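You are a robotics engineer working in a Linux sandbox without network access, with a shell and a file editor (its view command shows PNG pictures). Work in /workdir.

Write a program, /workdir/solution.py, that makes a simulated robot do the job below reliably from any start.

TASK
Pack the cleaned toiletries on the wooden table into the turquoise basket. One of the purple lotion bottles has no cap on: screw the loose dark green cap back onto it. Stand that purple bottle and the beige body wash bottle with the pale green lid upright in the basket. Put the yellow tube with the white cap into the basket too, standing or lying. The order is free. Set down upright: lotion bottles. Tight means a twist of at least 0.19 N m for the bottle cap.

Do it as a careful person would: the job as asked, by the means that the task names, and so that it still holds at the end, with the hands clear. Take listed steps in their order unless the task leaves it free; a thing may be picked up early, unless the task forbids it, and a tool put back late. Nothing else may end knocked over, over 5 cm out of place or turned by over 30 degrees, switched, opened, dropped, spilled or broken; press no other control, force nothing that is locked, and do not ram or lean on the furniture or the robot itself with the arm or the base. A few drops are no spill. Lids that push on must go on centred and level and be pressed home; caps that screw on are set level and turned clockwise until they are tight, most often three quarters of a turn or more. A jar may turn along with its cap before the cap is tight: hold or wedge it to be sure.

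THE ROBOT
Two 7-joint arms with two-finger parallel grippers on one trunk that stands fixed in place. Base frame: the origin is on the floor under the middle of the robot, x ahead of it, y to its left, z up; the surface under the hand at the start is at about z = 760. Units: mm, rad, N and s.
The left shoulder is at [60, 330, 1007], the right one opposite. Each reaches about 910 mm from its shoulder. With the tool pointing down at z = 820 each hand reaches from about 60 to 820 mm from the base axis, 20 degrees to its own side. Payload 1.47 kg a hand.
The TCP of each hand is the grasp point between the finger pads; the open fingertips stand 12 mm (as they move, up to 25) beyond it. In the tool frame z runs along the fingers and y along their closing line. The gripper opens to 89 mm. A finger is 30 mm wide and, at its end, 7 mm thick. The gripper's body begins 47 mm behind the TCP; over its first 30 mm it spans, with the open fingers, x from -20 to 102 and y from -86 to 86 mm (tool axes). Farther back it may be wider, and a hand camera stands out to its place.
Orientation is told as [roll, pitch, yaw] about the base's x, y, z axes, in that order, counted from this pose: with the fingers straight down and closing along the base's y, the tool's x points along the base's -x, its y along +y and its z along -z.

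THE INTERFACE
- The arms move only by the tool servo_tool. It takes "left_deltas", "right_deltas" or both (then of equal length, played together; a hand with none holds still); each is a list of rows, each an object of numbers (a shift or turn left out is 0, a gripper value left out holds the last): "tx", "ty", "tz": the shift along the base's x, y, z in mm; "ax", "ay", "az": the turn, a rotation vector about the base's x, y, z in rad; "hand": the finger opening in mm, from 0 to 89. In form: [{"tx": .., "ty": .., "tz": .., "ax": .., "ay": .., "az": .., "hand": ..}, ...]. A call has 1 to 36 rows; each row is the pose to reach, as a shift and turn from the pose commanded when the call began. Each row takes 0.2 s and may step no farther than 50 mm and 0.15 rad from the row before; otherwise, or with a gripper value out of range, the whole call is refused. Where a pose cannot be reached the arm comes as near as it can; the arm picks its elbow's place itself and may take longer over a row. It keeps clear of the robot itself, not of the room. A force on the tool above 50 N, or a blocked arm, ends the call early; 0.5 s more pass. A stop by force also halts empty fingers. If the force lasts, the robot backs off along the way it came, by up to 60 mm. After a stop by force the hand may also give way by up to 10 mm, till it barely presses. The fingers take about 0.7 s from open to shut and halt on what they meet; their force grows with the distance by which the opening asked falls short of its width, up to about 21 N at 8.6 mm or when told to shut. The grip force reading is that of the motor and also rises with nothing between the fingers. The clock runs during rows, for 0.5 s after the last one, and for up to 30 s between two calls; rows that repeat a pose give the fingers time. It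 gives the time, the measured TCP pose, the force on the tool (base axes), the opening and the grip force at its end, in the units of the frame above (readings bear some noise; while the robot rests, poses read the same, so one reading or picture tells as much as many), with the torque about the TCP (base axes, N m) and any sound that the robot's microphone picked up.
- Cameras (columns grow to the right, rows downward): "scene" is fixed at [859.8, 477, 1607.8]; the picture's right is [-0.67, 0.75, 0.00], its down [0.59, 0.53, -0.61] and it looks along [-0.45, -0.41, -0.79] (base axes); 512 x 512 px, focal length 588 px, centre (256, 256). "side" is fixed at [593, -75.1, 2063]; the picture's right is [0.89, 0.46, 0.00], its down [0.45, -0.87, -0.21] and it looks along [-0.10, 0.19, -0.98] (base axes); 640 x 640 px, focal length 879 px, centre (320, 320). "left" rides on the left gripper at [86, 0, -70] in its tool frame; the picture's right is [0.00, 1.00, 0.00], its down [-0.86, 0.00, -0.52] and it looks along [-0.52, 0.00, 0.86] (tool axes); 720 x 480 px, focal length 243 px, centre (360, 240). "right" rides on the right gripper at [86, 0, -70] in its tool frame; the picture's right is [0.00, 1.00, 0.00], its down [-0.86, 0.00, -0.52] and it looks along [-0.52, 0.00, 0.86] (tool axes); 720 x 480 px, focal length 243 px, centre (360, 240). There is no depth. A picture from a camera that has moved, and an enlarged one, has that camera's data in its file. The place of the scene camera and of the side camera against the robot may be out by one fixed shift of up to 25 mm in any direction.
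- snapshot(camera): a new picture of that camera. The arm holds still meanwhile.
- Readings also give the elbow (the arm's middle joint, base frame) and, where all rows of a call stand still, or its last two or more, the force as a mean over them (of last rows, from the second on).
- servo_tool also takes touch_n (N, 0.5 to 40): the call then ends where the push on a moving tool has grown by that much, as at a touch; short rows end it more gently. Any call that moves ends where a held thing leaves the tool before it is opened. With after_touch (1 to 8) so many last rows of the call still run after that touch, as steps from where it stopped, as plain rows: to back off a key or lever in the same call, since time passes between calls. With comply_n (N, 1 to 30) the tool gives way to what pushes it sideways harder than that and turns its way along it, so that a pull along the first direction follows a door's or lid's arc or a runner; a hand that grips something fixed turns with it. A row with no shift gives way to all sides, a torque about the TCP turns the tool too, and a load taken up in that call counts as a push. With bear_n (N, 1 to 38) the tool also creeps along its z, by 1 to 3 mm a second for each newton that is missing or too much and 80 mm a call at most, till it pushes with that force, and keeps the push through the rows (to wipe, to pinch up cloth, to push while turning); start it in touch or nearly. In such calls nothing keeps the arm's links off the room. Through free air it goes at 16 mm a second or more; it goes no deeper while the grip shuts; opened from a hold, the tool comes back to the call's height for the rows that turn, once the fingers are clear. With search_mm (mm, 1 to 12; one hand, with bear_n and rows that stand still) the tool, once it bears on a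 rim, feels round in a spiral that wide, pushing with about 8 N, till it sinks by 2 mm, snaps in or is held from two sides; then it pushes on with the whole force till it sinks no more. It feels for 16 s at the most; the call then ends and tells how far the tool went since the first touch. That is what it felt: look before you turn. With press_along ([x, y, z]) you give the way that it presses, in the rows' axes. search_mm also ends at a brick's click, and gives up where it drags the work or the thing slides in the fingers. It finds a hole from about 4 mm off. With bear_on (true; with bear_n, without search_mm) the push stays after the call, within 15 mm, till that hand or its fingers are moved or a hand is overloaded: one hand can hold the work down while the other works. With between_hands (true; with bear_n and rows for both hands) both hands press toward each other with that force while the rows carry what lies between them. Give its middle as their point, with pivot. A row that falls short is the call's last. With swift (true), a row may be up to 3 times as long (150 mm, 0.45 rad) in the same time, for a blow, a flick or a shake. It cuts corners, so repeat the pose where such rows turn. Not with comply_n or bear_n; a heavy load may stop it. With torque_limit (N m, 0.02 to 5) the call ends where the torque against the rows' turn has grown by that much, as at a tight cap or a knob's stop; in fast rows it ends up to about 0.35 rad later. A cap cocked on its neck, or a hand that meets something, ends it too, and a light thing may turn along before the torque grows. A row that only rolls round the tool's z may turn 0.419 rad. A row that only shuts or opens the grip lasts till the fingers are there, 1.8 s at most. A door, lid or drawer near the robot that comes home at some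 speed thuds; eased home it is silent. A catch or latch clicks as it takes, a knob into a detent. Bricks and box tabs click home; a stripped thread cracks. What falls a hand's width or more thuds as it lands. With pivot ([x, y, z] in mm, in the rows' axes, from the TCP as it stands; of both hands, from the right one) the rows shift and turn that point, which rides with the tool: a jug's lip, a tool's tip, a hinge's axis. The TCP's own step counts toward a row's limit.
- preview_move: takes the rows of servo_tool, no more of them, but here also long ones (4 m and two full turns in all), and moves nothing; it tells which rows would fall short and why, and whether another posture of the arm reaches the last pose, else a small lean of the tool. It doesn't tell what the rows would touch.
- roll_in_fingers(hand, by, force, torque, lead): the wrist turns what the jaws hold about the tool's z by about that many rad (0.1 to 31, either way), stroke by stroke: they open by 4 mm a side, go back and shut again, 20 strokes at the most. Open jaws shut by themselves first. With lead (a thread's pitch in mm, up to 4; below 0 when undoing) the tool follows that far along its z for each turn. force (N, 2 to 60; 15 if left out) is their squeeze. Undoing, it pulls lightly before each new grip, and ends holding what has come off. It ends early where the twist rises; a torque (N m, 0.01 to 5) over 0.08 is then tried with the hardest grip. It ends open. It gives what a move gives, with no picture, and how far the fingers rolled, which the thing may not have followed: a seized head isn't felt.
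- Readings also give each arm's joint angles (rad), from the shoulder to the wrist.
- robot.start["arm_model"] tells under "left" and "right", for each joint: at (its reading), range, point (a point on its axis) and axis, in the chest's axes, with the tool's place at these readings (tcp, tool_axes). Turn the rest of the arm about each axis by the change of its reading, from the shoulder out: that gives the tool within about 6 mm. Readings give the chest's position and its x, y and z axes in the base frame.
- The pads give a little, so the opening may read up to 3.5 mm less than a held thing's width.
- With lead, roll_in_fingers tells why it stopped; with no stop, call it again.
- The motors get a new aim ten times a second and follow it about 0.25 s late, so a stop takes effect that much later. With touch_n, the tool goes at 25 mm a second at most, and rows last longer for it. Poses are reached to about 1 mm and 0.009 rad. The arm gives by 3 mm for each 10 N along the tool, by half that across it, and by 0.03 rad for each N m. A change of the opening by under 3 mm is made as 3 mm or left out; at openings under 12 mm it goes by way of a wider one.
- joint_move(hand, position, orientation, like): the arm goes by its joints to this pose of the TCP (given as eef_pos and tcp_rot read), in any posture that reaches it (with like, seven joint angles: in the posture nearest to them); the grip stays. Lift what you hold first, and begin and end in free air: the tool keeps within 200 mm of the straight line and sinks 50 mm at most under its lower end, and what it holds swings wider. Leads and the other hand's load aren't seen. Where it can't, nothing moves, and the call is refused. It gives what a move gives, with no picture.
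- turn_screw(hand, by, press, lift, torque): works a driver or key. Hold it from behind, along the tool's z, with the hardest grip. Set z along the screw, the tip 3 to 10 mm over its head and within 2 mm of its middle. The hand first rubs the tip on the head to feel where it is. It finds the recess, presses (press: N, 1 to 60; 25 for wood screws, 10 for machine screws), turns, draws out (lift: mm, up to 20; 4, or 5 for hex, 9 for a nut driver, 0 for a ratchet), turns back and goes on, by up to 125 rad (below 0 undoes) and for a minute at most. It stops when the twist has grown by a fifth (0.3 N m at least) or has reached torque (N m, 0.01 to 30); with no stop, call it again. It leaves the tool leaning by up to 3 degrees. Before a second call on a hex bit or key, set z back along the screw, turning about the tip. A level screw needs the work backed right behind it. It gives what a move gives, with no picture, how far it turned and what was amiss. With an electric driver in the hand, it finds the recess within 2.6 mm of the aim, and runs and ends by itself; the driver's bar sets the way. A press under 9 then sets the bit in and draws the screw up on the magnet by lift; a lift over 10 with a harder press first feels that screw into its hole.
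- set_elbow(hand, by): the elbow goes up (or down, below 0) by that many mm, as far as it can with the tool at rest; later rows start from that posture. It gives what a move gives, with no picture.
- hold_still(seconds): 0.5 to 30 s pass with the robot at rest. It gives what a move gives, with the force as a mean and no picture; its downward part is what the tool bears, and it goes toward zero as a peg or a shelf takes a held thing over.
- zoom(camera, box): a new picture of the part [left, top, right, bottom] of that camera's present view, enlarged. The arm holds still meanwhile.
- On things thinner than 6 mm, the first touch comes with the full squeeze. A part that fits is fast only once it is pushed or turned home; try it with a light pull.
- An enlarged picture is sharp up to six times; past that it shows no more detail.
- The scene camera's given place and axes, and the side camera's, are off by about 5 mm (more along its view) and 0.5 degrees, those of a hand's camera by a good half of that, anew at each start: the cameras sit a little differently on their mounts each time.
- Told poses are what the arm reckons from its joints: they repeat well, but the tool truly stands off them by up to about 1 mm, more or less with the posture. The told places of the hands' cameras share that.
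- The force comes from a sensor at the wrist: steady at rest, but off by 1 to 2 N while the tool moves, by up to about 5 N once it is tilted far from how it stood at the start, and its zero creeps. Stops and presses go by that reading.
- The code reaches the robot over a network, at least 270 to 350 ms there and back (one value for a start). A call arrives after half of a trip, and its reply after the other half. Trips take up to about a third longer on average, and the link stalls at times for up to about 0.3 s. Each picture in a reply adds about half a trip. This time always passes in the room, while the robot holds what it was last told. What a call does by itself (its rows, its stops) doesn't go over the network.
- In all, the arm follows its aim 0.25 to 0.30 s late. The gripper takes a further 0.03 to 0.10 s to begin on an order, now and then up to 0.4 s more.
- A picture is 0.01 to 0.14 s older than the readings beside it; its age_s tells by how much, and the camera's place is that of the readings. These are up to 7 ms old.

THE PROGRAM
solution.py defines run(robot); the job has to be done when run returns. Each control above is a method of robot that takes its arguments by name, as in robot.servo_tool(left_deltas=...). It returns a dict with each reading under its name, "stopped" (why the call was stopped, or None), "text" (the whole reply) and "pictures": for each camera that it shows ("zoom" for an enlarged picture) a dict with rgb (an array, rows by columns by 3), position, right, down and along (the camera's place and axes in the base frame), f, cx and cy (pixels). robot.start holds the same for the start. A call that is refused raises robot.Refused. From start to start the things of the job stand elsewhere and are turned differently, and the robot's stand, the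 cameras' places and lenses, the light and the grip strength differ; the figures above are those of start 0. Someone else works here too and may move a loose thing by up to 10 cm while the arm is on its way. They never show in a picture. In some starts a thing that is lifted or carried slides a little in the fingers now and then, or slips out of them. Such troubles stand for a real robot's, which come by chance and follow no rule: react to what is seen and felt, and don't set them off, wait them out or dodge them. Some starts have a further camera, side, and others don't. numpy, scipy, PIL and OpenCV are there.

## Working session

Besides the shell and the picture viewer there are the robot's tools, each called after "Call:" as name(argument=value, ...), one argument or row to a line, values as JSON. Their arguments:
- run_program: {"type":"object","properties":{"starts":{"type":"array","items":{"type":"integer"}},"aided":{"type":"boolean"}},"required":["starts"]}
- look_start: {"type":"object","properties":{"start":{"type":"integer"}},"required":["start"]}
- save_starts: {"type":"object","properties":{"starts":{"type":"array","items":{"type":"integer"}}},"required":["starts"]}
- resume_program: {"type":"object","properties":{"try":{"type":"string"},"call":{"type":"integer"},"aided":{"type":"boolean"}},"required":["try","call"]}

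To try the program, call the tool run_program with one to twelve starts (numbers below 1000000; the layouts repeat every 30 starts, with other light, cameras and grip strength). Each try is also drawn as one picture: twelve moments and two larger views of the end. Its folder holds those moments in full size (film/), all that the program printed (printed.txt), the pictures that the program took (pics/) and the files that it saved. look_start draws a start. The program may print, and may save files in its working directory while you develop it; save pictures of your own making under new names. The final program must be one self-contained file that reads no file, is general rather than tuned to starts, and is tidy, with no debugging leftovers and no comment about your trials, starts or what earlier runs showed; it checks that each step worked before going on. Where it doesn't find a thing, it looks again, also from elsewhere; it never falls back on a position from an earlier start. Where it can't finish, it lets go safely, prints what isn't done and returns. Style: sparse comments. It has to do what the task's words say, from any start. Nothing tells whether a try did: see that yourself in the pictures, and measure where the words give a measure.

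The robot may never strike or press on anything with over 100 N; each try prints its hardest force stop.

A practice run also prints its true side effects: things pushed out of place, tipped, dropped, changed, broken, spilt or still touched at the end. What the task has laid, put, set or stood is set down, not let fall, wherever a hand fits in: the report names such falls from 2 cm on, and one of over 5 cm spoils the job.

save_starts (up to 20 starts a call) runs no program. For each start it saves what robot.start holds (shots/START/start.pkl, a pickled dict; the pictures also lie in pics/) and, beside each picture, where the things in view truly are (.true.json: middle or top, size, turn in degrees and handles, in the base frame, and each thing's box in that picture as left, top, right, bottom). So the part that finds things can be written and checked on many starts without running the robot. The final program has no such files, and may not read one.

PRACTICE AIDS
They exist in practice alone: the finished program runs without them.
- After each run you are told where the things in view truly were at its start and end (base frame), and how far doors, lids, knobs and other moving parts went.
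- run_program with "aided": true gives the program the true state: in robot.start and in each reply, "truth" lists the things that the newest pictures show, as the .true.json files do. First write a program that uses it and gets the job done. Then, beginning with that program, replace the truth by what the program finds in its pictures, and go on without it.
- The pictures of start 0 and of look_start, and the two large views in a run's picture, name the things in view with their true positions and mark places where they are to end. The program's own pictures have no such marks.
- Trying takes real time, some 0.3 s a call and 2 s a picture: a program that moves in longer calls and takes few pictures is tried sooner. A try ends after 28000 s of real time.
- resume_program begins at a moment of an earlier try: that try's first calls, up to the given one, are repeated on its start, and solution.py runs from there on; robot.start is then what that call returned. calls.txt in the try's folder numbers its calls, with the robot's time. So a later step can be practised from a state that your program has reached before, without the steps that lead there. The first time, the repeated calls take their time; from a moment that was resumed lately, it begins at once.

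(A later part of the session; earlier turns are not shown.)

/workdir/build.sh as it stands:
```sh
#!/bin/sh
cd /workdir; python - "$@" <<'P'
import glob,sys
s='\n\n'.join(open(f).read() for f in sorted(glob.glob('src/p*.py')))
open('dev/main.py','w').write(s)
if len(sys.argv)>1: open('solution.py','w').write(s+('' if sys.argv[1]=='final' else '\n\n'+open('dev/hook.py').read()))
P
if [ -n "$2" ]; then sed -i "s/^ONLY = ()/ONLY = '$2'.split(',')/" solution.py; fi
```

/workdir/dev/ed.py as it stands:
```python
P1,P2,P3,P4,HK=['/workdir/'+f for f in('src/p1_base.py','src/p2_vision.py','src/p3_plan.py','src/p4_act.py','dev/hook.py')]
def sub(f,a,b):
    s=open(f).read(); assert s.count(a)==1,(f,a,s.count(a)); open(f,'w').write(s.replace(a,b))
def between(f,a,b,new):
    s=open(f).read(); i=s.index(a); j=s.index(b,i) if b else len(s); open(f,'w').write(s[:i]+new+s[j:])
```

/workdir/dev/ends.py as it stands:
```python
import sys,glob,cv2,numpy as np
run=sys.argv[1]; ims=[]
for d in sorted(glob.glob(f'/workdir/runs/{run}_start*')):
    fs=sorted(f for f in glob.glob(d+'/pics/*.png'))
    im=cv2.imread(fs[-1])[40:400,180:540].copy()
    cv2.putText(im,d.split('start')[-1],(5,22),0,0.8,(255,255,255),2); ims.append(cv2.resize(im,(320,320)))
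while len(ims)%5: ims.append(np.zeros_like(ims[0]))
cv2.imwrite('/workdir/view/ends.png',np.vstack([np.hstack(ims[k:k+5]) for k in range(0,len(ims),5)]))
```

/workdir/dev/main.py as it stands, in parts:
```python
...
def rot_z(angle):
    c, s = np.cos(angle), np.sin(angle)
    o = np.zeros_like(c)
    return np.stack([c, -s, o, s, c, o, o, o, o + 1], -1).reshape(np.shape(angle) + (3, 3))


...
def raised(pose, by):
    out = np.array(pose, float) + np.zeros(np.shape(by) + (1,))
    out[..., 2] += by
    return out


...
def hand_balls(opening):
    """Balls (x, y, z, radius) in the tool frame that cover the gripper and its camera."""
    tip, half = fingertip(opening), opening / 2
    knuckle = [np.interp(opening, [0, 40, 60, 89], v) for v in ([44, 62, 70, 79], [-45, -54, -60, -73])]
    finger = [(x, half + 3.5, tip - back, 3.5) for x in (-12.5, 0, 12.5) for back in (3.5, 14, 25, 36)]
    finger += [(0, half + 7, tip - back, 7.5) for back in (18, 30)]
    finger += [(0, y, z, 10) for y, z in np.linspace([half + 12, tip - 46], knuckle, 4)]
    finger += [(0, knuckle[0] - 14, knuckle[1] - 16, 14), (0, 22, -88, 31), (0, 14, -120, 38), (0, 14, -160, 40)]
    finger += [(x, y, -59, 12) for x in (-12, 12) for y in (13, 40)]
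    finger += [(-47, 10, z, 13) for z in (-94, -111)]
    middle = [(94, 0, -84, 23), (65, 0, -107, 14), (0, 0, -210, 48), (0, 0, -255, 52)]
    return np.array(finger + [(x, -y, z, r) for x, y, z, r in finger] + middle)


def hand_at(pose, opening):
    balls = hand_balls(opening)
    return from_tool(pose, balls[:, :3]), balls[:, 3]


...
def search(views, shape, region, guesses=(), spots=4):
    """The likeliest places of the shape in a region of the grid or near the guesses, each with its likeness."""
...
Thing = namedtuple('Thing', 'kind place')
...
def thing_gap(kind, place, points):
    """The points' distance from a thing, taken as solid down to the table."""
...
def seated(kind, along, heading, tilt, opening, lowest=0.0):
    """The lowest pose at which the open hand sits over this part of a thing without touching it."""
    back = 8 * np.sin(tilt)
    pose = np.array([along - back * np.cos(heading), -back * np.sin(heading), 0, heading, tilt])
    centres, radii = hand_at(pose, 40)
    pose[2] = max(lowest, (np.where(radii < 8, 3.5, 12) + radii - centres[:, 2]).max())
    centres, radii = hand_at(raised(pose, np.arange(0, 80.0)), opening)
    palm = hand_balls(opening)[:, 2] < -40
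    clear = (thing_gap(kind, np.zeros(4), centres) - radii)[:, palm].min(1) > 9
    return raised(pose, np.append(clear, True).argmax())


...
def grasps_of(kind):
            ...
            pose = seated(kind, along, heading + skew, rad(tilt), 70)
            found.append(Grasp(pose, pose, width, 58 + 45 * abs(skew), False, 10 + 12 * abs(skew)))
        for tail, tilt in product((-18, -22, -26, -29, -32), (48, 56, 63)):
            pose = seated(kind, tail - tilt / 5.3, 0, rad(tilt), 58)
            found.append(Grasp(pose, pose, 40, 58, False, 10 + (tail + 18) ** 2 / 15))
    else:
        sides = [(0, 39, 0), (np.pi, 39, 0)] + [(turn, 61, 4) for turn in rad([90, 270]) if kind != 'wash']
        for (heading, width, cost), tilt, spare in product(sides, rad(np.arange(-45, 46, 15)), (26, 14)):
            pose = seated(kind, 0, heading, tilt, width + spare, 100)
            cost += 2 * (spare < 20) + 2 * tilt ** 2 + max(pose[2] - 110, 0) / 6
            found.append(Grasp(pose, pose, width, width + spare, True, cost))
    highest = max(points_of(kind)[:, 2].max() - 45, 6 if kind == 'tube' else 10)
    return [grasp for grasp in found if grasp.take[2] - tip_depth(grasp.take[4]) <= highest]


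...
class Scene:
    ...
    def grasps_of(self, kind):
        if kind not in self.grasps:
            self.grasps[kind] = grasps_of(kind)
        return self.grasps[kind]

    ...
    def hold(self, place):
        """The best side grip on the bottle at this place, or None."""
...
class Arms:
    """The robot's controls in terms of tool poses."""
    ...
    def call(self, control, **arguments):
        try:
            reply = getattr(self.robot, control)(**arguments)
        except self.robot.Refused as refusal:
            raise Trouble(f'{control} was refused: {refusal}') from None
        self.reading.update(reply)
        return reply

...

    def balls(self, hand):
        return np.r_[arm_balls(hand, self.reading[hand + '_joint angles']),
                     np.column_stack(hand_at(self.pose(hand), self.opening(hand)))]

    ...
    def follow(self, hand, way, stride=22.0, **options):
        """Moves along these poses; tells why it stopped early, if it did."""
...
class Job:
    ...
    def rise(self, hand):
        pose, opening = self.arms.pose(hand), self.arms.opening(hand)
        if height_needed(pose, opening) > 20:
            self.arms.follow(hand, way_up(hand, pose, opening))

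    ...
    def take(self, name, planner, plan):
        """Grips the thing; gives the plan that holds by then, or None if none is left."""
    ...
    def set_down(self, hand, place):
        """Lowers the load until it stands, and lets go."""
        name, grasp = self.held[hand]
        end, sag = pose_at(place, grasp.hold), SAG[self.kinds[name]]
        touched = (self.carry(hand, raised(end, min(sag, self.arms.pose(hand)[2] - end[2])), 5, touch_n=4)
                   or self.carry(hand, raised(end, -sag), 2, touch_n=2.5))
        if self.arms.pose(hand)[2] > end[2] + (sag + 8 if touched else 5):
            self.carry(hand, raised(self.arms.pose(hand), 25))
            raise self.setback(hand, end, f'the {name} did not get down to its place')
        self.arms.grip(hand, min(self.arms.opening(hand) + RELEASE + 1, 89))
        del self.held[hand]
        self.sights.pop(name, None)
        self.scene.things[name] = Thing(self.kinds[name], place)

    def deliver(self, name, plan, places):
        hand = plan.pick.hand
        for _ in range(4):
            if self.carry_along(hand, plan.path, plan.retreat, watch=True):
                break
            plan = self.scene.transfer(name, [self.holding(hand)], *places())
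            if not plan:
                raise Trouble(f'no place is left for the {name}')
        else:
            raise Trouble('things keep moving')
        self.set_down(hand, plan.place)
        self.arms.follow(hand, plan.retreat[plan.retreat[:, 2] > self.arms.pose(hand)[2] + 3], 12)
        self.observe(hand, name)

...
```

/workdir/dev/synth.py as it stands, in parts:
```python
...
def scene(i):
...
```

Call:
resume_program(
  try="037_start5006",
  call=159,
  aided=true,
)

```text
start 5006: the program ran to its end; ended at 347 s after 24 calls; force stops 0; side effects: plum bottle/cap is still touched; plum bottle does not stay where it was left; picture: runs/040_start5006/film.png
truly, at the start (base frame, mm): slim lotion bottle middle [652.0, -150.0, 840.0], turned 147.0 degrees; basket top [476.0, 137.0, 764.0], turned -84.0 degrees; body wash bottle middle [255.0, -106.0, 821.0], turned -30.0 degrees; sun lotion tube middle [741.0, 103.0, 774.0], turned 19.0 degrees; plastic basket middle [476.0, 137.0, 800.0], turned -84.0 degrees; body wash bottle lid middle [255.0, -106.0, 889.0], turned to -0.0 degrees (shut 0.0, open 150.0); bottle cap middle [390.0, -100.0, 775.0], turned -90.0 degrees; wipes pack flap middle [427.0, -353.0, 797.0], turned to -0.0 degrees (shut 0.0, open 176.0); wet wipe middle [428.0, -358.0, 783.0], its own corners [[508.0, -292.0, 783.0], [330.0, -322.0, 783.0], [337.0, -359.0, 784.0], [514.0, -329.0, 784.0]], 66% lying open; wipes pack middle [427.0, -354.0, 778.0], turned -170.0 degrees
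truly, at the end (base frame, mm): slim lotion bottle middle [450.0, 210.0, 864.0], turned -104.0 degrees; basket top [476.0, 137.0, 764.0], turned -84.0 degrees; body wash bottle middle [512.0, 80.0, 824.0], turned -104.0 degrees; sun lotion tube middle [475.0, 138.0, 777.0], turned -24.0 degrees; plastic basket middle [476.0, 137.0, 800.0], turned -84.0 degrees; bottle cap middle [449.0, 205.0, 943.0], turned -138.0 degrees; body wash bottle lid middle [512.0, 80.0, 892.0], turned to -0.0 degrees (shut 0.0, open 150.0); tube cap middle [449.0, 82.0, 783.0], turned -24.0 degrees; wipes pack flap middle [427.0, -353.0, 797.0], turned to -0.0 degrees (shut 0.0, open 176.0); wet wipe middle [428.0, -358.0, 783.0], its own corners [[508.0, -292.0, 783.0], [330.0, -322.0, 783.0], [337.0, -359.0, 784.0], [514.0, -329.0, 784.0]], 66% lying open; wipes pack middle [427.0, -354.0, 778.0], turned -170.0 degrees; sponge middle [550.0, 570.0, 776.0]; face wash tube middle [854.0, 122.0, 833.0], turned -82.0 degrees; tube cap middle [854.0, 122.0, 771.0], turned -82.0 degrees; bottle cap middle [851.0, 38.0, 924.0], turned -87.0 degrees; wide lotion bottle middle [851.0, 38.0, 842.0], turned -87.0 degrees
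truly, parts that move: body wash bottle lid turns from 0 (shut) to 150 (open) degrees: -0 at the start, -0 to -0 on the way, -0 at the end; wipes pack flap turns from 0 (shut) to 176 (open) degrees: -0 at the start, -0 to -0 on the way, -0 at the end
open 63 [[442.7, 199.7, 878.7], [0.3, 0.5, 0.0], 63.2] None [([443.0, 198.0, 843.0], 1)]
up [[442.4, 200.5, 894.0], [0.0, 0.2, -1.5], 63.2] None [([446.0, 206.0, 854.0], 6)]
down [[441.8, 199.7, 878.8], [0.4, 0.6, 0.0], 63.2] None [([446.0, 204.0, 845.0], 6)]
open 57 [[442.3, 200.2, 879.1], [0.4, 0.4, -0.2], 57.3] None [([447.0, 205.0, 845.0], 5)]
up [[442.2, 200.1, 894.4], [0.1, 0.3, -1.4], 57.3] None [([448.0, 206.0, 854.0], 6)]
down [[442.7, 200.1, 879.3], [0.6, 0.6, 0.0], 57.3] None [([449.0, 205.0, 845.0], 6)]
open 53 [[442.6, 200.4, 878.4], [0.6, 0.5, 0.0], 53.0] None [([449.0, 205.0, 845.0], 6)]
up [[442.6, 200.1, 894.7], [0.2, 0.4, -1.4], 53.0] None [([451.0, 206.0, 854.0], 6)]
down [[442.1, 200.5, 878.4], [0.6, 0.4, 0.4], 53.0] None [([451.0, 205.0, 845.0], 6)]
open 49 [[442.2, 200.6, 878.5], [0.4, 0.4, 0.3], 49.1] None [([449.0, 205.0, 845.0], 6)]
up [[441.7, 199.9, 894.5], [0.2, 0.4, -1.3], 49.1] None [([450.0, 206.0, 854.0], 6)]
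down [[442.9, 199.9, 878.9], [0.5, 0.4, 0.3], 49.1] None [([450.0, 205.0, 845.0], 6)]
axis [[443.6, 207.5, 886.5], [0.3, 0.3, -1.4], 49.1] None [([450.0, 208.0, 847.0], 3)]
up [[443.5, 207.7, 903.4], [0.0, 0.4, -1.5], 49.1] None [([450.0, 210.0, 864.0], 4)]
```

```bash
cd /workdir && cat > solution.py <<'E'
import numpy as np
def show(tag, r):
    b = [t for t in r.get('truth', []) if t['name'] == 'slim lotion bottle']
    c = [t for t in r.get('truth', []) if t['name'] == 'bottle cap' and t['centre'][0] < 800]
    print(tag, [r[k] for k in ('left_eef_pos', 'left_ft_force', 'left_opening') if k in r], (r.get('stopped') or '')[:20], [(t.get('centre'), t.get('tilt')) for t in b + c])
def run(robot):
    home = np.array(robot.start['left_eef_pos']); show('start', robot.start); print(robot.start['left_tcp_rot'])
    st = dict(p=home)
    def go(tag, to, n=2, **k):
        d = home + to - st['p']
        r = robot.servo_tool(left_deltas=[dict(zip(('tx', 'ty', 'tz'), map(float, d * (k + 1) / n))) for k in range(n)], **k); st['p'] = home + to
        r['truth'] = robot.snapshot(camera='left')['truth']; show(tag, r)
    go('here', np.array([0, 0, 0.01]))
    go('up', np.array([0, 0, 14.0]))
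    go('up', np.array([0, 0, 24.0]))
E
```

```text
(no output)
```

Call:
resume_program(
  try="037_start5006",
  call=136,
  aided=true,
)

```text
start 5006: the program ran to its end; ended at 296 s after 6 calls; force stops 0; side effects: none; picture: runs/041_start5006/film.png
truly, at the start (base frame, mm): slim lotion bottle middle [652.0, -150.0, 840.0], turned 147.0 degrees; basket top [476.0, 137.0, 764.0], turned -84.0 degrees; body wash bottle middle [255.0, -106.0, 821.0], turned -30.0 degrees; sun lotion tube middle [741.0, 103.0, 774.0], turned 19.0 degrees; plastic basket middle [476.0, 137.0, 800.0], turned -84.0 degrees; body wash bottle lid middle [255.0, -106.0, 889.0], turned to -0.0 degrees (shut 0.0, open 150.0); bottle cap middle [390.0, -100.0, 775.0], turned -90.0 degrees; wipes pack flap middle [427.0, -353.0, 797.0], turned to -0.0 degrees (shut 0.0, open 176.0); wet wipe middle [428.0, -358.0, 783.0], its own corners [[508.0, -292.0, 783.0], [330.0, -322.0, 783.0], [337.0, -359.0, 784.0], [514.0, -329.0, 784.0]], 66% lying open; wipes pack middle [427.0, -354.0, 778.0], turned -170.0 degrees
truly, at the end (base frame, mm): slim lotion bottle middle [690.0, -148.0, 840.0], turned -82.0 degrees; basket top [476.0, 137.0, 764.0], turned -84.0 degrees; body wash bottle middle [512.0, 80.0, 824.0], turned -104.0 degrees; sun lotion tube middle [475.0, 138.0, 777.0], turned -24.0 degrees; plastic basket middle [476.0, 137.0, 800.0], turned -84.0 degrees; bottle cap middle [690.0, -148.0, 920.0], turned -117.0 degrees; shampoo bottle lid middle [853.0, -66.0, 915.0], turned to -0.0 degrees (shut 0.0, open 150.0); bottle cap middle [840.0, -247.0, 932.0], turned -90.0 degrees; tall lotion bottle middle [840.0, -247.0, 846.0], turned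 -90.0 degrees; shampoo bottle middle [853.0, -66.0, 833.0], turned -88.0 degrees; bottle cap middle [851.0, 38.0, 924.0], turned -87.0 degrees; wide lotion bottle middle [851.0, 38.0, 842.0], turned -87.0 degrees; body wash bottle lid middle [512.0, 80.0, 892.0], turned to -0.0 degrees (shut 0.0, open 150.0); face wash tube middle [854.0, 122.0, 833.0], turned -82.0 degrees; tube cap middle [854.0, 122.0, 771.0], turned -82.0 degrees; wipes pack flap middle [427.0, -353.0, 797.0], turned to -0.0 degrees (shut 0.0, open 176.0)
truly, parts that move: body wash bottle lid turns from 0 (shut) to 150 (open) degrees: -0 at the start, -0 to -0 on the way, -0 at the end; wipes pack flap turns from 0 (shut) to 176 (open) degrees: -0 at the start, -0 to -0 on the way, -0 at the end; shampoo bottle lid turns from 0 (shut) to 150 (open) degrees: -0 at the start, -0 to -0 on the way, -0 at the end
start [[686.8, -145.0, 870.8], [0.3, 0.1, 0.0], 65.1]  [([690.0, -148.0, 840.0], 0), ([690.0, -148.0, 920.0], 0)]
[0.0, 0.785, 1.786]
here [[686.9, -145.0, 871.2], [0.0, 0.0, 0.0], 65.1]  [([690.0, -148.0, 840.0], 0), ([690.0, -148.0, 920.0], 0)]
up [[686.4, -145.2, 884.8], [0.5, 0.3, -0.2], 65.1]  [([690.0, -148.0, 840.0], 0), ([690.0, -148.0, 920.0], 0)]
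up [[686.8, -145.1, 895.5], [0.2, 0.2, -0.2], 65.1]  [([690.0, -148.0, 840.0], 0), ([690.0, -148.0, 920.0], 0)]
```

```bash
cd /workdir && cat > solution.py <<'E'
import numpy as np
def show(tag, r):
    b = [t for t in r.get('truth', []) if t['name'] == 'slim lotion bottle']
    c = [t for t in r.get('truth', []) if t['name'] == 'bottle cap' and t['centre'][0] < 800]
    print(tag, [r[k] for k in ('left_eef_pos', 'left_ft_force', 'left_opening') if k in r], (r.get('stopped') or '')[:20], [(t.get('centre'), t.get('tilt')) for t in b + c])
def run(robot):
    home = np.array(robot.start['left_eef_pos']); show('start', robot.start)
    st = dict(p=home)
    def go(tag, z, n=2, **k):
        d = home + [0, 0, z] - st['p']
        r = robot.servo_tool(left_deltas=[dict(zip(('tx', 'ty', 'tz'), map(float, d * (k + 1) / n))) for k in range(n)], **k); st['p'] = np.array(r['left_eef_pos']) if r['stopped'] else home + [0, 0, z]
        r['truth'] = robot.snapshot(camera='left')['truth']; show(tag, r)
    def grip(o):
        r = robot.servo_tool(left_deltas=[{'hand': o}] * 2); r['truth'] = robot.snapshot(camera='left')['truth']; show('grip %d' % o, r)
    grip(0); grip(49); go('up', 16); go('down', 0, 4)
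    grip(0); go('lift', 40, 4); go('set', -30, 35, touch_n=2.5); grip(49); go('up', 20)
E
```

```text
(no output)
```

Call:
resume_program(
  try="037_start5006",
  call=136,
  aided=true,
)

```text
start 5006: the program ran to its end; ended at 313 s after 18 calls; force stops 0; side effects: none; picture: runs/042_start5006/film.png
truly, at the start (base frame, mm): slim lotion bottle middle [652.0, -150.0, 840.0], turned 147.0 degrees; basket top [476.0, 137.0, 764.0], turned -84.0 degrees; body wash bottle middle [255.0, -106.0, 821.0], turned -30.0 degrees; sun lotion tube middle [741.0, 103.0, 774.0], turned 19.0 degrees; plastic basket middle [476.0, 137.0, 800.0], turned -84.0 degrees; body wash bottle lid middle [255.0, -106.0, 889.0], turned to -0.0 degrees (shut 0.0, open 150.0); bottle cap middle [390.0, -100.0, 775.0], turned -90.0 degrees; wipes pack flap middle [427.0, -353.0, 797.0], turned to -0.0 degrees (shut 0.0, open 176.0); wet wipe middle [428.0, -358.0, 783.0], its own corners [[508.0, -292.0, 783.0], [330.0, -322.0, 783.0], [337.0, -359.0, 784.0], [514.0, -329.0, 784.0]], 66% lying open; wipes pack middle [427.0, -354.0, 778.0], turned -170.0 degrees
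truly, at the end (base frame, mm): slim lotion bottle middle [688.0, -149.0, 840.0], turned -82.0 degrees; basket top [476.0, 137.0, 764.0], turned -84.0 degrees; body wash bottle middle [512.0, 80.0, 824.0], turned -104.0 degrees; sun lotion tube middle [475.0, 138.0, 777.0], turned -24.0 degrees; plastic basket middle [476.0, 137.0, 800.0], turned -84.0 degrees; bottle cap middle [688.0, -149.0, 920.0], turned -117.0 degrees; shampoo bottle lid middle [853.0, -66.0, 915.0], turned to -0.0 degrees (shut 0.0, open 150.0); bottle cap middle [840.0, -247.0, 932.0], turned -90.0 degrees; tall lotion bottle middle [840.0, -247.0, 846.0], turned -90.0 degrees; shampoo bottle middle [853.0, -66.0, 833.0], turned -88.0 degrees; bottle cap middle [851.0, 38.0, 924.0], turned -87.0 degrees; wide lotion bottle middle [851.0, 38.0, 842.0], turned -87.0 degrees; body wash bottle lid middle [512.0, 80.0, 892.0], turned to -0.0 degrees (shut 0.0, open 150.0); face wash tube middle [854.0, 122.0, 833.0], turned -82.0 degrees; tube cap middle [854.0, 122.0, 771.0], turned -82.0 degrees; wipes pack flap middle [427.0, -353.0, 797.0], turned to -0.0 degrees (shut 0.0, open 176.0)
truly, parts that move: body wash bottle lid turns from 0 (shut) to 150 (open) degrees: -0 at the start, -0 to -0 on the way, -0 at the end; wipes pack flap turns from 0 (shut) to 176 (open) degrees: -0 at the start, -0 to -0 on the way, -0 at the end; shampoo bottle lid turns from 0 (shut) to 150 (open) degrees: -0 at the start, -0 to -0 on the way, -0 at the end
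start [[686.8, -145.0, 870.8], [0.3, 0.1, 0.0], 65.1]  [([690.0, -148.0, 840.0], 0), ([690.0, -148.0, 920.0], 0)]
grip 0 [[686.9, -144.8, 872.0], [0.4, 0.3, 2.1], 36.7]  [([687.0, -149.0, 840.0], 0), ([687.0, -149.0, 920.0], 0)]
grip 49 [[686.8, -144.9, 870.6], [0.4, 0.5, 0.0], 49.5]  [([688.0, -149.0, 840.0], 0), ([688.0, -149.0, 920.0], 0)]
up [[686.8, -145.1, 886.9], [0.2, 0.2, -0.3], 49.5]  [([688.0, -149.0, 840.0], 0), ([688.0, -149.0, 920.0], 0)]
down [[686.7, -145.3, 871.2], [0.4, 0.3, 0.1], 49.5]  [([688.0, -149.0, 840.0], 0), ([688.0, -149.0, 920.0], 0)]
grip 0 [[686.7, -145.3, 871.4], [0.3, 0.3, 0.2], 36.7]  [([687.0, -149.0, 840.0], 0), ([687.0, -149.0, 920.0], 0)]
lift [[686.3, -145.4, 910.9], [0.0, 0.6, -1.5], 36.7]  [([687.0, -149.0, 880.0], 0), ([686.0, -149.0, 960.0], 0)]
set [[687.1, -145.3, 871.3], [0.1, 0.1, 0.5], 36.7] stopped in row 23 (l [([687.0, -149.0, 840.0], 0), ([687.0, -149.0, 920.0], 0)]
grip 49 [[687.1, -145.3, 871.3], [-0.1, 0.2, 0.1], 49.1]  [([688.0, -149.0, 840.0], 0), ([688.0, -149.0, 920.0], 0)]
up [[686.3, -145.1, 891.0], [0.2, 0.4, -0.2], 49.1]  [([688.0, -149.0, 840.0], 0), ([688.0, -149.0, 920.0], 0)]
```

```bash
cd /workdir && cat > solution.py <<'E'
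import numpy as np
def run(robot):
    home = np.array(robot.start['left_eef_pos']); yaw = robot.start['left_tcp_rot'][2]
    ahead = -np.array([np.cos(yaw), np.sin(yaw), 0])
    for k in range(9):
        r = robot.servo_tool(left_deltas=[{'tx': float(1.5 * ahead[0]), 'ty': float(1.5 * ahead[1])}] * 2)
        T = robot.snapshot(camera='left')['truth']
        c = [t for t in T if t['name'] == 'bottle cap' and t['centre'][0] < 800][0]
        d = np.array(c['centre']) - r['left_eef_pos']
        print('moved %.1f' % ((np.array(r['left_eef_pos']) - home) @ ahead), 'cap ahead %.1f up %.1f' % (d @ ahead, d[2]), c['centre'], c['tilt'], r['left_ft_force'])
E
```

```text
(no output)
```

Call:
resume_program(
  try="037_start5006",
  call=136,
  aided=true,
)

```text
start 5006: the program ran to its end; ended at 307 s after 18 calls; force stops 0; side effects: plum bottle/cap is still touched; picture: runs/043_start5006/film.png
truly, at the start (base frame, mm): slim lotion bottle middle [652.0, -150.0, 840.0], turned 147.0 degrees; basket top [476.0, 137.0, 764.0], turned -84.0 degrees; body wash bottle middle [255.0, -106.0, 821.0], turned -30.0 degrees; sun lotion tube middle [741.0, 103.0, 774.0], turned 19.0 degrees; plastic basket middle [476.0, 137.0, 800.0], turned -84.0 degrees; body wash bottle lid middle [255.0, -106.0, 889.0], turned to -0.0 degrees (shut 0.0, open 150.0); bottle cap middle [390.0, -100.0, 775.0], turned -90.0 degrees; wipes pack flap middle [427.0, -353.0, 797.0], turned to -0.0 degrees (shut 0.0, open 176.0); wet wipe middle [428.0, -358.0, 783.0], its own corners [[508.0, -292.0, 783.0], [330.0, -322.0, 783.0], [337.0, -359.0, 784.0], [514.0, -329.0, 784.0]], 66% lying open; wipes pack middle [427.0, -354.0, 778.0], turned -170.0 degrees
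truly, at the end (base frame, mm): slim lotion bottle middle [691.0, -155.0, 842.0], turned -82.0 degrees; basket top [476.0, 137.0, 764.0], turned -84.0 degrees; body wash bottle middle [512.0, 80.0, 824.0], turned -104.0 degrees; sun lotion tube middle [475.0, 138.0, 777.0], turned -24.0 degrees; plastic basket middle [476.0, 137.0, 800.0], turned -84.0 degrees; bottle cap middle [693.0, -161.0, 922.0], turned -117.0 degrees; tall lotion bottle middle [840.0, -247.0, 846.0], turned -90.0 degrees; bottle cap middle [840.0, -247.0, 932.0], turned -90.0 degrees; shampoo bottle middle [853.0, -66.0, 833.0], turned -88.0 degrees; shampoo bottle lid middle [853.0, -66.0, 915.0], turned to -0.0 degrees (shut 0.0, open 150.0); wide lotion bottle middle [851.0, 38.0, 842.0], turned -87.0 degrees; bottle cap middle [851.0, 38.0, 924.0], turned -87.0 degrees; body wash bottle lid middle [512.0, 80.0, 892.0], turned to -0.0 degrees (shut 0.0, open 150.0); face wash tube middle [854.0, 122.0, 833.0], turned -82.0 degrees; wipes pack flap middle [427.0, -353.0, 797.0], turned to -0.0 degrees (shut 0.0, open 176.0); wipes pack middle [427.0, -354.0, 778.0], turned -170.0 degrees
truly, parts that move: body wash bottle lid turns from 0 (shut) to 150 (open) degrees: -0 at the start, -0 to -0 on the way, -0 at the end; wipes pack flap turns from 0 (shut) to 176 (open) degrees: -0 at the start, -0 to -0 on the way, -0 at the end; shampoo bottle lid turns from 0 (shut) to 150 (open) degrees: -0 at the start, -0 to -0 on the way, -0 at the end
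moved 1.2 cap ahead 3.4 up 48.3 [690.0, -149.0, 920.0] 0 [-0.1, 0.6, 0.2]
moved 3.5 cap ahead 3.0 up 48.5 [690.0, -151.0, 920.0] 1 [0.2, 0.6, 0.4]
moved 4.4 cap ahead 3.1 up 48.4 [690.0, -152.0, 920.0] 1 [0.1, 0.6, 0.3]
moved 5.5 cap ahead 3.2 up 49.4 [691.0, -153.0, 921.0] 2 [0.5, 0.8, 0.5]
moved 7.6 cap ahead 3.0 up 50.3 [691.0, -155.0, 921.0] 2 [0.1, 0.5, -0.1]
moved 9.0 cap ahead 2.8 up 49.9 [692.0, -156.0, 921.0] 3 [0.2, 0.3, 0.1]
moved 10.7 cap ahead 3.1 up 50.3 [692.0, -158.0, 921.0] 3 [0.3, 0.4, -0.4]
moved 12.4 cap ahead 3.3 up 49.6 [692.0, -160.0, 921.0] 4 [0.5, 0.7, 0.2]
moved 13.9 cap ahead 3.0 up 50.9 [693.0, -161.0, 922.0] 5 [0.4, 0.7, 0.2]
```

```bash
cd /workdir && python - <<'E'
import glob,json,numpy as np,cv2
for hand in('left','right'):
    rows=[]
    for f in sorted(glob.glob(f'runs/03[2-7]_*/pics/000_{hand}.png')):
        im=cv2.imread(f).astype(float); col=im[380:480,330:390].mean(1)
        g=np.abs(np.diff(col,axis=0)).sum(1); rows.append(380+np.argmax(g>0.6*g.max())+1)
    rows=np.array(rows); a=np.degrees(np.arctan((rows-240)/243))+31.3
    print(hand,len(rows),np.percentile(rows,[5,25,50,75,95]),'x at z=-47:',np.percentile(86-23*np.tan(np.radians(a)),[25,50,75]).round(1))
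E
cd dev && python - <<'E'
from main import *
for k in('capped','open','wash'):
    print(k,[(int(round(np.degrees(g.take[3]))),int(round(np.degrees(g.take[4]))),int(g.take[2])) for g in grasps_of(k) if g.opening-g.width>20 and g.take[3]<2])
for k in('capped lying','tube','cap','cap lying'):
    print(k,len(grasps_of(k)))
E
grep -h "transfer" /workdir/runs/*/log.txt | grep -E "transfer (bottle|wash) " | grep -v none | awk '{print $3,$7,$8,$9}' | sort | uniq -c | sort -rn | head -40
```

```text
left 46 [393.75 431.25 441.   449.75 462.75] x at z=-47: [14.8 19.6 24.5]
right 46 [425.25 440.   446.5  458.75 470.75] x at z=-47: [ 9.4 16.6 20.1]
capped [(0, -45, 111), (0, -30, 137), (0, -15, 136), (0, 0, 137), (0, 15, 136), (0, 30, 137), (0, 45, 111), (90, -45, 100), (90, -30, 137), (90, -15, 136), (90, 0, 137), (90, 15, 136), (90, 30, 137), (90, 45, 100)]
open [(0, -45, 111), (0, -30, 119), (0, -15, 121), (0, 0, 122), (0, 15, 121), (0, 30, 119), (0, 45, 111), (90, -45, 100), (90, -30, 119), (90, -15, 121), (90, 0, 122), (90, 15, 121), (90, 30, 119), (90, 45, 100)]
wash [(0, -45, 111), (0, -30, 112), (0, -15, 111), (0, 0, 107), (0, 15, 111), (0, 30, 112), (0, 45, 111)]
capped lying 27
tube 253
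cap 24
cap lying 2
     68 wash z111 h180 t15
     65 bottle z111 h180 t45
     36 wash z111 h0 t15
     31 bottle z111 h0 t45
     27 wash z107 h180 t0
      9 wash z107 h0 t0
      9 bottle z137 h180 t0
      7 wash z112 h180 t30
      6 bottle z122 h180 t0
      5 bottle z136 h0 t15
      5 bottle z121 h180 t15
      4 bottle z136 h180 t15
      4 bottle z100 h270 t45
      2 wash z112 h0 t30
      2 wash z111 h0 t-15
      2 bottle z42 h0 t-45
      2 bottle z31 h180 t45
      2 bottle z137 h180 t30
      2 bottle z111 h0 t-45
      1 wash z31 h0 t-30
      1 wash z111 h180 t-15
      1 bottle z137 h0 t30
      1 bottle z137 h0 t0
      1 bottle z136 h270 t15
      1 bottle z122 h0 t0
      1 bottle z121 h0 t15
      1 bottle z121 h0 t-15
      1 bottle z119 h0 t30
      1 bottle z111 h180 t-45
```

```bash
cd /workdir/dev && python - <<'E'
from ed import *
sub(P1, """    finger += [(x, y, -59, 12) for x in (-12, 12) for y in (13, 40)]
""", """    finger += [(x, y, -59, 12) for x in (-12, 12) for y in (13, 40)] + [(23.5, y, -52.5, 8) for y in (6, 22, 40)]
""")
sub(P3, """    back = 8 * np.sin(tilt)
""", """    back = (19 if kind == 'capped' else 8) * np.sin(tilt)
""")
sub(P4, """    def balls(self, hand):
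""", """    def weight(self, hand):
        return -self.reading[hand + '_ft_force'][2]

    def balls(self, hand):
""")
sub(P4, """        self.scene.things[name] = Thing(self.kinds[name], place)

    def deliver(""", """        self.scene.things[name] = Thing(self.kinds[name], place)
        self.withdraw(hand)

    def withdraw(self, hand):
        \"\"\"Lifts the open hand a little; if the thing hangs on it, stands that down again and backs off first.\"\"\"
        arms, pose, empty = self.arms, self.arms.pose(hand), self.arms.weight(hand)
        back = -11 * np.sign(pose[4]) * np.r_[rot_z(pose[3])[:, 0], 0, 0]
        for _ in range(3):
            arms.follow(hand, raised(pose, 18), 6)
            if arms.weight(hand) < empty + 0.9:
                return
            arms.follow(hand, [pose, pose + back], 3, touch_n=3)
            pose = arms.pose(hand)

    def deliver(""")
E
cd /workdir && ./build.sh && cd dev && python - <<'E'
from main import *
for k in('capped','open','wash'):
    print(k,[(int(round(np.degrees(g.take[3]))),int(round(np.degrees(g.take[4]))),int(g.take[2])) for g in grasps_of(k) if g.opening-g.width>20 and g.take[3]<2])
for k in('capped lying','open lying','wash lying','tube','cap','cap lying'):
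    print(k,len(grasps_of(k)), round(np.mean([g.take[2] for g in grasps_of(k)]),2))
for g in grasps_of('capped lying'):
    c,r=hand_at(g.hold,g.width); palm=hand_balls(g.width)[:,2]<-40
    if g.take[3]==0: print(np.round(g.hold[:3]),np.degrees(g.hold[4]).round(),(thing_gap('capped',np.zeros(4),c)-r)[palm].min().round(1))
import version_D as D
for k in('capped lying','open lying','wash lying','tube'):
    print('D',k,len(D.grasps_of(k)), round(np.mean([g.take[2] for g in D.grasps_of(k)]),2))
E
python - <<'E'
import glob,re,numpy as np
d=[]
for f in glob.glob('/workdir/runs/*/log.txt'):
    L=[l for l in open(f) if re.match(r'\d+ \d+s servo',l)]
    for a,b,c in zip(L,L[1:],L[2:]):
        g=lambda l:(float(re.search(r' o([\d.]+) ',l).group(1)), eval(re.search(r' F (\[.*?\])',l).group(1))[2])
        try:
            if 'TOUCH' in a and 10<g(b)[0]-g(a)[0]<14 and abs(g(c)[0]-g(b)[0])<1: d.append(g(c)[1]-g(b)[1])
        except Exception: pass
d=np.array(d); print(len(d),np.percentile(d,[0,1,5,50,95,100]).round(2))
E
```

```text
capped [(0, -45, 105), (0, -30, 133), (0, -15, 136), (0, 0, 138), (0, 15, 136), (0, 30, 135), (0, 45, 105), (90, -45, 100), (90, -30, 133), (90, -15, 136), (90, 0, 138), (90, 15, 136), (90, 30, 135), (90, 45, 100)]
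open [(0, -45, 111), (0, -30, 119), (0, -15, 121), (0, 0, 122), (0, 15, 121), (0, 30, 120), (0, 45, 115), (90, -45, 100), (90, -30, 119), (90, -15, 121), (90, 0, 122), (90, 15, 121), (90, 30, 120), (90, 45, 115)]
wash [(0, -45, 111), (0, -30, 112), (0, -15, 114), (0, 0, 109), (0, 15, 111), (0, 30, 112), (0, 45, 111)]
capped lying 27 30.18
open lying 28 30.12
wash lying 28 30.12
tube 253 30.29
cap 24 32.0
cap lying 2 31.01
[-12.   0.  86.] 105.0 23.0
[-12.   0. 106.] 105.0 23.0
[-12.   0. 126.] 105.0 23.0
[-9.  0. 88.] 90.0 23.0
[ -9.   0. 108.] 90.0 23.0
[ -9.   0. 128.] 90.0 24.4
[-12.   0.  90.] 75.0 17.6
[-12.   0. 110.] 75.0 18.0
[-12.   0. 130.] 75.0 26.1
[-12.   0.  92.] 60.0 7.7
[-12.   0. 112.] 60.0 14.8
[-12.   0. 132.] 60.0 22.8
D capped lying 27 30.18
D open lying 28 30.12
D wash lying 28 30.12
D tube 253 30.29
331 [-1.4 -0.7 -0.6 -0.1  0.3  0.6]
```

```bash
cd /workdir/dev && python - <<'E'
from ed import *
sub(P3, "seated(kind, 0, heading, tilt, width + spare, 100)", "seated(kind, 0, heading, tilt, width + spare, 110)")
sub(P3, "2 * tilt ** 2 + max(pose[2] - 110, 0) / 6", "2 * tilt ** 2 + (pose[2] - 110) / 6")
E
cd /workdir && ./build.sh && cd dev && python - <<'E'
import glob,re,numpy as np
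for f in sorted(glob.glob('/workdir/runs/*/log.txt')):
    L=[l for l in open(f) if re.match(r'\d+ \d+s servo',l)]
    for a,b,c in zip(L,L[1:],L[2:]):
        g=lambda l:(float(re.search(r' o([\d.]+) ',l).group(1)), eval(re.search(r' F (\[.*?\])',l).group(1))[2])
        try:
            if 'TOUCH' in a and 10<g(b)[0]-g(a)[0]<14 and abs(g(c)[0]-g(b)[0])<1 and g(c)[1]-g(b)[1]<-0.65: print(f[14:30],re.sub(r"q \[.*?\]",'',b)[:100].strip(),'|',re.sub(r"q \[.*?\]",'',c)[:90].strip())
        except Exception: pass
E
(timeout 560 python logic.py all $(seq 0 14) > /tmp/l1.txt 2>&1 &  timeout 560 python logic.py all $(seq 15 29) > /tmp/l2.txt 2>&1; wait; cat /tmp/l1.txt /tmp/l2.txt)
```

```text
009_start4/log.t 29 75s servo l  (814.9 221.2 793.8 -31 24) o52.8 F [0.5, -0.4, 0.0] M [0.06, 0.07, 0.0] | 30 80s servo l  (795.9 223.6 1049.9 -31 24) o52.8 F [0.5, -0.4, -0.7] M [0.07, 0.04, -0.01
009_start6/log.t 45 113s servo l  (780.1 334.9 792.8 -12 12) o53.3 F [0.6, -0.3, 0.0] M [0.04, 0.09, 0.0] | 46 118s servo l  (751.9 334.7 1048.8 -12 12) o53.3 F [0.2, -0.2, -0.7] M [0.03, 0.01, -0.0
009_start7/log.t 46 111s servo l  (812.5 386.2 794.5 49 24) o54.1 F [0.2, 0.0, 0.4] M [-0.02, 0.03, 0.04] | 47 116s servo l  (776.3 383.4 1050.5 50 24) o54.1 F [0.6, 0.0, -0.3] M [0.01, 0.07, 0.05]
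016_start15/log. 94 215s servo l  (683.2 248.8 871.3 -29 0) o50.8 F [0.3, 0.5, 0.5] M [-0.07, 0.04, 0.01] | 95 219s servo l  (682.4 249.5 1047.7 -29 -0) o50.8 F [0.5, 0.5, -0.2] M [-0.07, 0.06, 0.02
017_start32/log. 30 74s servo r  (629.5 -73.6 787.9 89 0) o54.4 F [0.0, -0.3, 0.6] M [0.04, 0.0, -0.01] | 31 79s servo r  (629.0 -74.0 1046.8 89 -0) o54.0 F [-0.1, -0.2, -0.1] M [0.03, -0.01, 0.0]
017_start32/log. 51 118s servo l  (816.5 276.8 794.3 -25 12) o54.0 F [0.3, -0.2, -0.3] M [0.02, 0.02, 0.0] | 52 123s servo l  (755.5 280.4 1048.7 -25 12) o54.0 F [0.1, -0.4, -1.2] M [0.05, -0.04, 0.0
018_start72/log. 72 163s servo l  (741.0 188.6 793.4 -5 12) o52.7 F [0.2, -0.2, 0.2] M [0.03, 0.03, 0.01] | 73 169s servo l  (740.3 189.2 1050.8 -5 12) o52.7 F [0.4, 0.1, -0.5] M [-0.01, 0.02, -0.01
035_start76/log. 133 247s servo r  (553.6 -239.4 791.7 2 -35) o43.7  F [0.2, 0.5, -0.1] M [-0.13, -0.01, 0.04] | 134 252s servo r  (533.0 -244.0 1052.5 2 -35) o43.7  F [0.0, 0.5, -1.5] M [-0.13, 0.08, 0.
036_start20/log. 125 244s servo r  (497.7 -222.0 788.9 45 55) o43.6  F [0.5, -0.9, -0.1] M [0.07, 0.01, 0.13] | 126 249s servo r  (497.5 -221.8 1050.1 45 55) o43.6  F [0.9, -0.8, -0.8] M [0.1, 0.0, 0.14
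0 ok t:lB(c10) w:lB(c5) b:lT(c21) SCREW b:lB(c6) 4s
1 ok t:rT(c17) t:lB(c4) w:lB(c6) b:rT(c19) SCREW b:rB(c4) 7s
2 ok t:rT(c13) t:lB(c10) w:lB(c6) b:rT(c15) SCREW b:lB(c7) 7s
3 ok t:rT(c10) t:lB(c5) w:lB(c5) b:rT(c22) SCREW b:rB(c4) 7s
4 ok t:lB(c14) w:lB(c5) b:rT(c12) SCREW b:lB(c3) 4s
5 ok t:rB(c14) w:lB(c4) b:lT(c9) SCREW b:lB(c13) 4s
6 ok t:rT(c20) t:lB(c5) w:lB(c8) b:rT(c20) SCREW b:lB(c3) 6s
7 ok t:rT(c15) t:lB(c10) w:lB(c5) b:lT(c23) SCREW b:lB(c3) 6s
8 ok t:lB(c7) w:lB(c6) b:lT(c23) SCREW b:lB(c6) 3s
9 ok b:rT(c9) [tu r push x-75 t50 reach30 d(-17 42 -51) c11] t:rT(c15) t:lB(c6) w:lB(c7) SCREW b:lB(c3) 7s
10 ok t:lB(c7) w:lB(c6) b:rT(c15) SCREW b:lB(c3) 3s
11 ok [tu l push x-76 t60 reach17 d(3 8 -12) c40] [tu l pull x-51 t63 reach4 d(-117 -56 0) c11] t:lB(c18) w:lB(c7) b:lT(c22) SCREW b:lB(c9) 4s
12 ok b:rT(c16) t:rT(c11) t:lB(c4) w:lB(c5) b:lT(c10) SCREW b:lB(c3) 8s
13 ok b:rT(c16) t:rB(c24) w:lB(c9) b:lT(c12) SCREW b:rT(c8) b:lB(c5) 6s
14 ok w:rT(c2) t:lB(c6) w:lB(c6) b:rT(c14) SCREW b:lB(c9) 8s
15 ok t:rT(c10) t:lB(c5) w:lB(c7) b:lT(c14) SCREW b:lB(c2) 8s
16 ok t:rT(c28) t:lB(c20) w:lB(c13) b:lT(c10) SCREW b:rT(c11) b:lB(c9) 7s
17 ok [ba l push x90 t20 reach196 d(-33 8 0) c0] [tu r push x-76 t60 reach8 d(-5 8 -14) c33] [tu r pull x-49 t56 reach4 d(-97 -87 0) c9] t:rT(c8) t:lB(c5) w:lB(c6) b:rT(c12) SCREW b:rB(c6) 11s
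18 ok t:rT(c12) t:lB(c10) w:lB(c4) b:rT(c18) SCREW b:lB(c7) 8s
19 ok [ba l push! x90 t20 reach278 d(-34 0 0) c0] [tu l pull! x-41 t48 reach3 d(-29 127 0) c13] t:lT(c16) t:lB(c5) w:rB(c5) b:lT(c17) SCREW b:lB(c3) 12s
20 ok t:rB(c15) w:lB(c4) b:lT(c10) SCREW b:rB(c4) 3s
21 ok t:lB(c6) w:lB(c5) b:rT(c25) SCREW b:lB(c3) 3s
22 ok t:rT(c11) t:lB(c5) w:rB(c12) b:rT(c11) SCREW b:lB(c3) 6s
23 ok t:rT(c9) t:lB(c5) w:lB(c6) b:rT(c17) SCREW b:lB(c9) 6s
24 ok t:rT(c10) t:lB(c5) w:lB(c5) b:rT(c21) SCREW b:lB(c3) 6s
25 ok t:lB(c9) w:lB(c5) b:rT(c11) SCREW b:lB(c3) 3s
26 ok t:lB(c11) w:lB(c5) b:rT(c33) SCREW b:lB(c4) 3s
27 ok t:rT(c21) t:lB(c5) w:lB(c5) b:rT(c16) SCREW b:rB(c4) 5s
28 ok t:lB(c13) w:lB(c5) SCREW b:lB(c9) 2s
29 ok [tu r push! x-82 t60 reach48 d(1 -42 55) c19] t:rT(c15) t:lB(c5) w:lB(c5) b:rT(c11) SCREW b:rB(c4) 10s
```

```bash
cd /workdir && cp dev/main.py solution.py && cat >> solution.py <<'E'

def run(robot):
    job = Job(robot); call = Arms.call
    def logged(self, control, **a):
        r = call(self, control, **a); T = robot.snapshot(camera='left')['truth']
        print(r['left_eef_pos'], r['left_ft_force'], (r['stopped'] or '')[:25], [(t['centre'], t['tilt']) for t in T if t['name'] == 'slim lotion bottle'])
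        return r
    Arms.call = logged
    job.withdraw('left'); job.rise('left')
E
```

```text
(no output)
```

Call:
resume_program(
  try="037_start5006",
  call=160,
  aided=true,
)

```text
start 5006: the program ran to its end; ended at 340 s after 12 calls; force stops 0; side effects: none; picture: runs/044_start5006/film.png
truly, at the start (base frame, mm): slim lotion bottle middle [652.0, -150.0, 840.0], turned 147.0 degrees; basket top [476.0, 137.0, 764.0], turned -84.0 degrees; body wash bottle middle [255.0, -106.0, 821.0], turned -30.0 degrees; sun lotion tube middle [741.0, 103.0, 774.0], turned 19.0 degrees; plastic basket middle [476.0, 137.0, 800.0], turned -84.0 degrees; body wash bottle lid middle [255.0, -106.0, 889.0], turned to -0.0 degrees (shut 0.0, open 150.0); bottle cap middle [390.0, -100.0, 775.0], turned -90.0 degrees; wipes pack flap middle [427.0, -353.0, 797.0], turned to -0.0 degrees (shut 0.0, open 176.0); wet wipe middle [428.0, -358.0, 783.0], its own corners [[508.0, -292.0, 783.0], [330.0, -322.0, 783.0], [337.0, -359.0, 784.0], [514.0, -329.0, 784.0]], 66% lying open; wipes pack middle [427.0, -354.0, 778.0], turned -170.0 degrees
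truly, at the end (base frame, mm): slim lotion bottle middle [452.0, 211.0, 843.0], turned -102.0 degrees; basket top [476.0, 137.0, 764.0], turned -84.0 degrees; body wash bottle middle [512.0, 80.0, 824.0], turned -104.0 degrees; sun lotion tube middle [475.0, 138.0, 777.0], turned -24.0 degrees; plastic basket middle [476.0, 137.0, 800.0], turned -84.0 degrees; bottle cap middle [452.0, 211.0, 923.0], turned -136.0 degrees; body wash bottle lid middle [512.0, 80.0, 892.0], turned to -0.0 degrees (shut 0.0, open 150.0); tube cap middle [449.0, 82.0, 783.0], turned -24.0 degrees; wipes pack flap middle [427.0, -353.0, 797.0], turned to -0.0 degrees (shut 0.0, open 176.0); wet wipe middle [428.0, -358.0, 783.0], its own corners [[508.0, -292.0, 783.0], [330.0, -322.0, 783.0], [337.0, -359.0, 784.0], [514.0, -329.0, 784.0]], 66% lying open; wipes pack middle [427.0, -354.0, 778.0], turned -170.0 degrees
truly, parts that move: body wash bottle lid turns from 0 (shut) to 150 (open) degrees: -0 at the start, -0 to -0 on the way, -0 at the end; wipes pack flap turns from 0 (shut) to 176 (open) degrees: -0 at the start, -0 to -0 on the way, -0 at the end
[442.1, 200.3, 896.6] [0.2, 0.3, -1.5]  [([445.0, 206.0, 857.0], 6)]
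[444.7, 210.2, 879.2] [0.2, 0.4, -0.2]  [([448.0, 209.0, 844.0], 1)]
[444.7, 210.1, 897.2] [0.0, 0.3, -1.1]  [([451.0, 211.0, 857.0], 3)]
[446.9, 221.1, 878.4] [0.3, 0.3, 0.0]  [([451.0, 211.0, 843.0], 0)]
[447.1, 221.6, 897.2] [0.5, 0.5, -0.1]  [([451.0, 211.0, 843.0], 0)]
[446.2, 221.5, 1051.0] [0.2, 0.4, -0.5]  [([452.0, 211.0, 843.0], 0)]
```

```bash
cd /workdir && awk 'length>120' src/*.py; ./build.sh final && cp solution.py dev/version_E.py && rm -rf dev/src_E && cp -r src dev/src_E && python -c "import solution; print('ok')"; tail -6 solution.py; cd dev && python ends.py 037
```

```text
ok

def run(robot):
    job = Job(robot)
    job.work()
    left = job.left_to_do()
    print('Not done: ' + ', '.join(left) if left else 'All is packed, and the cap is tight.')
```

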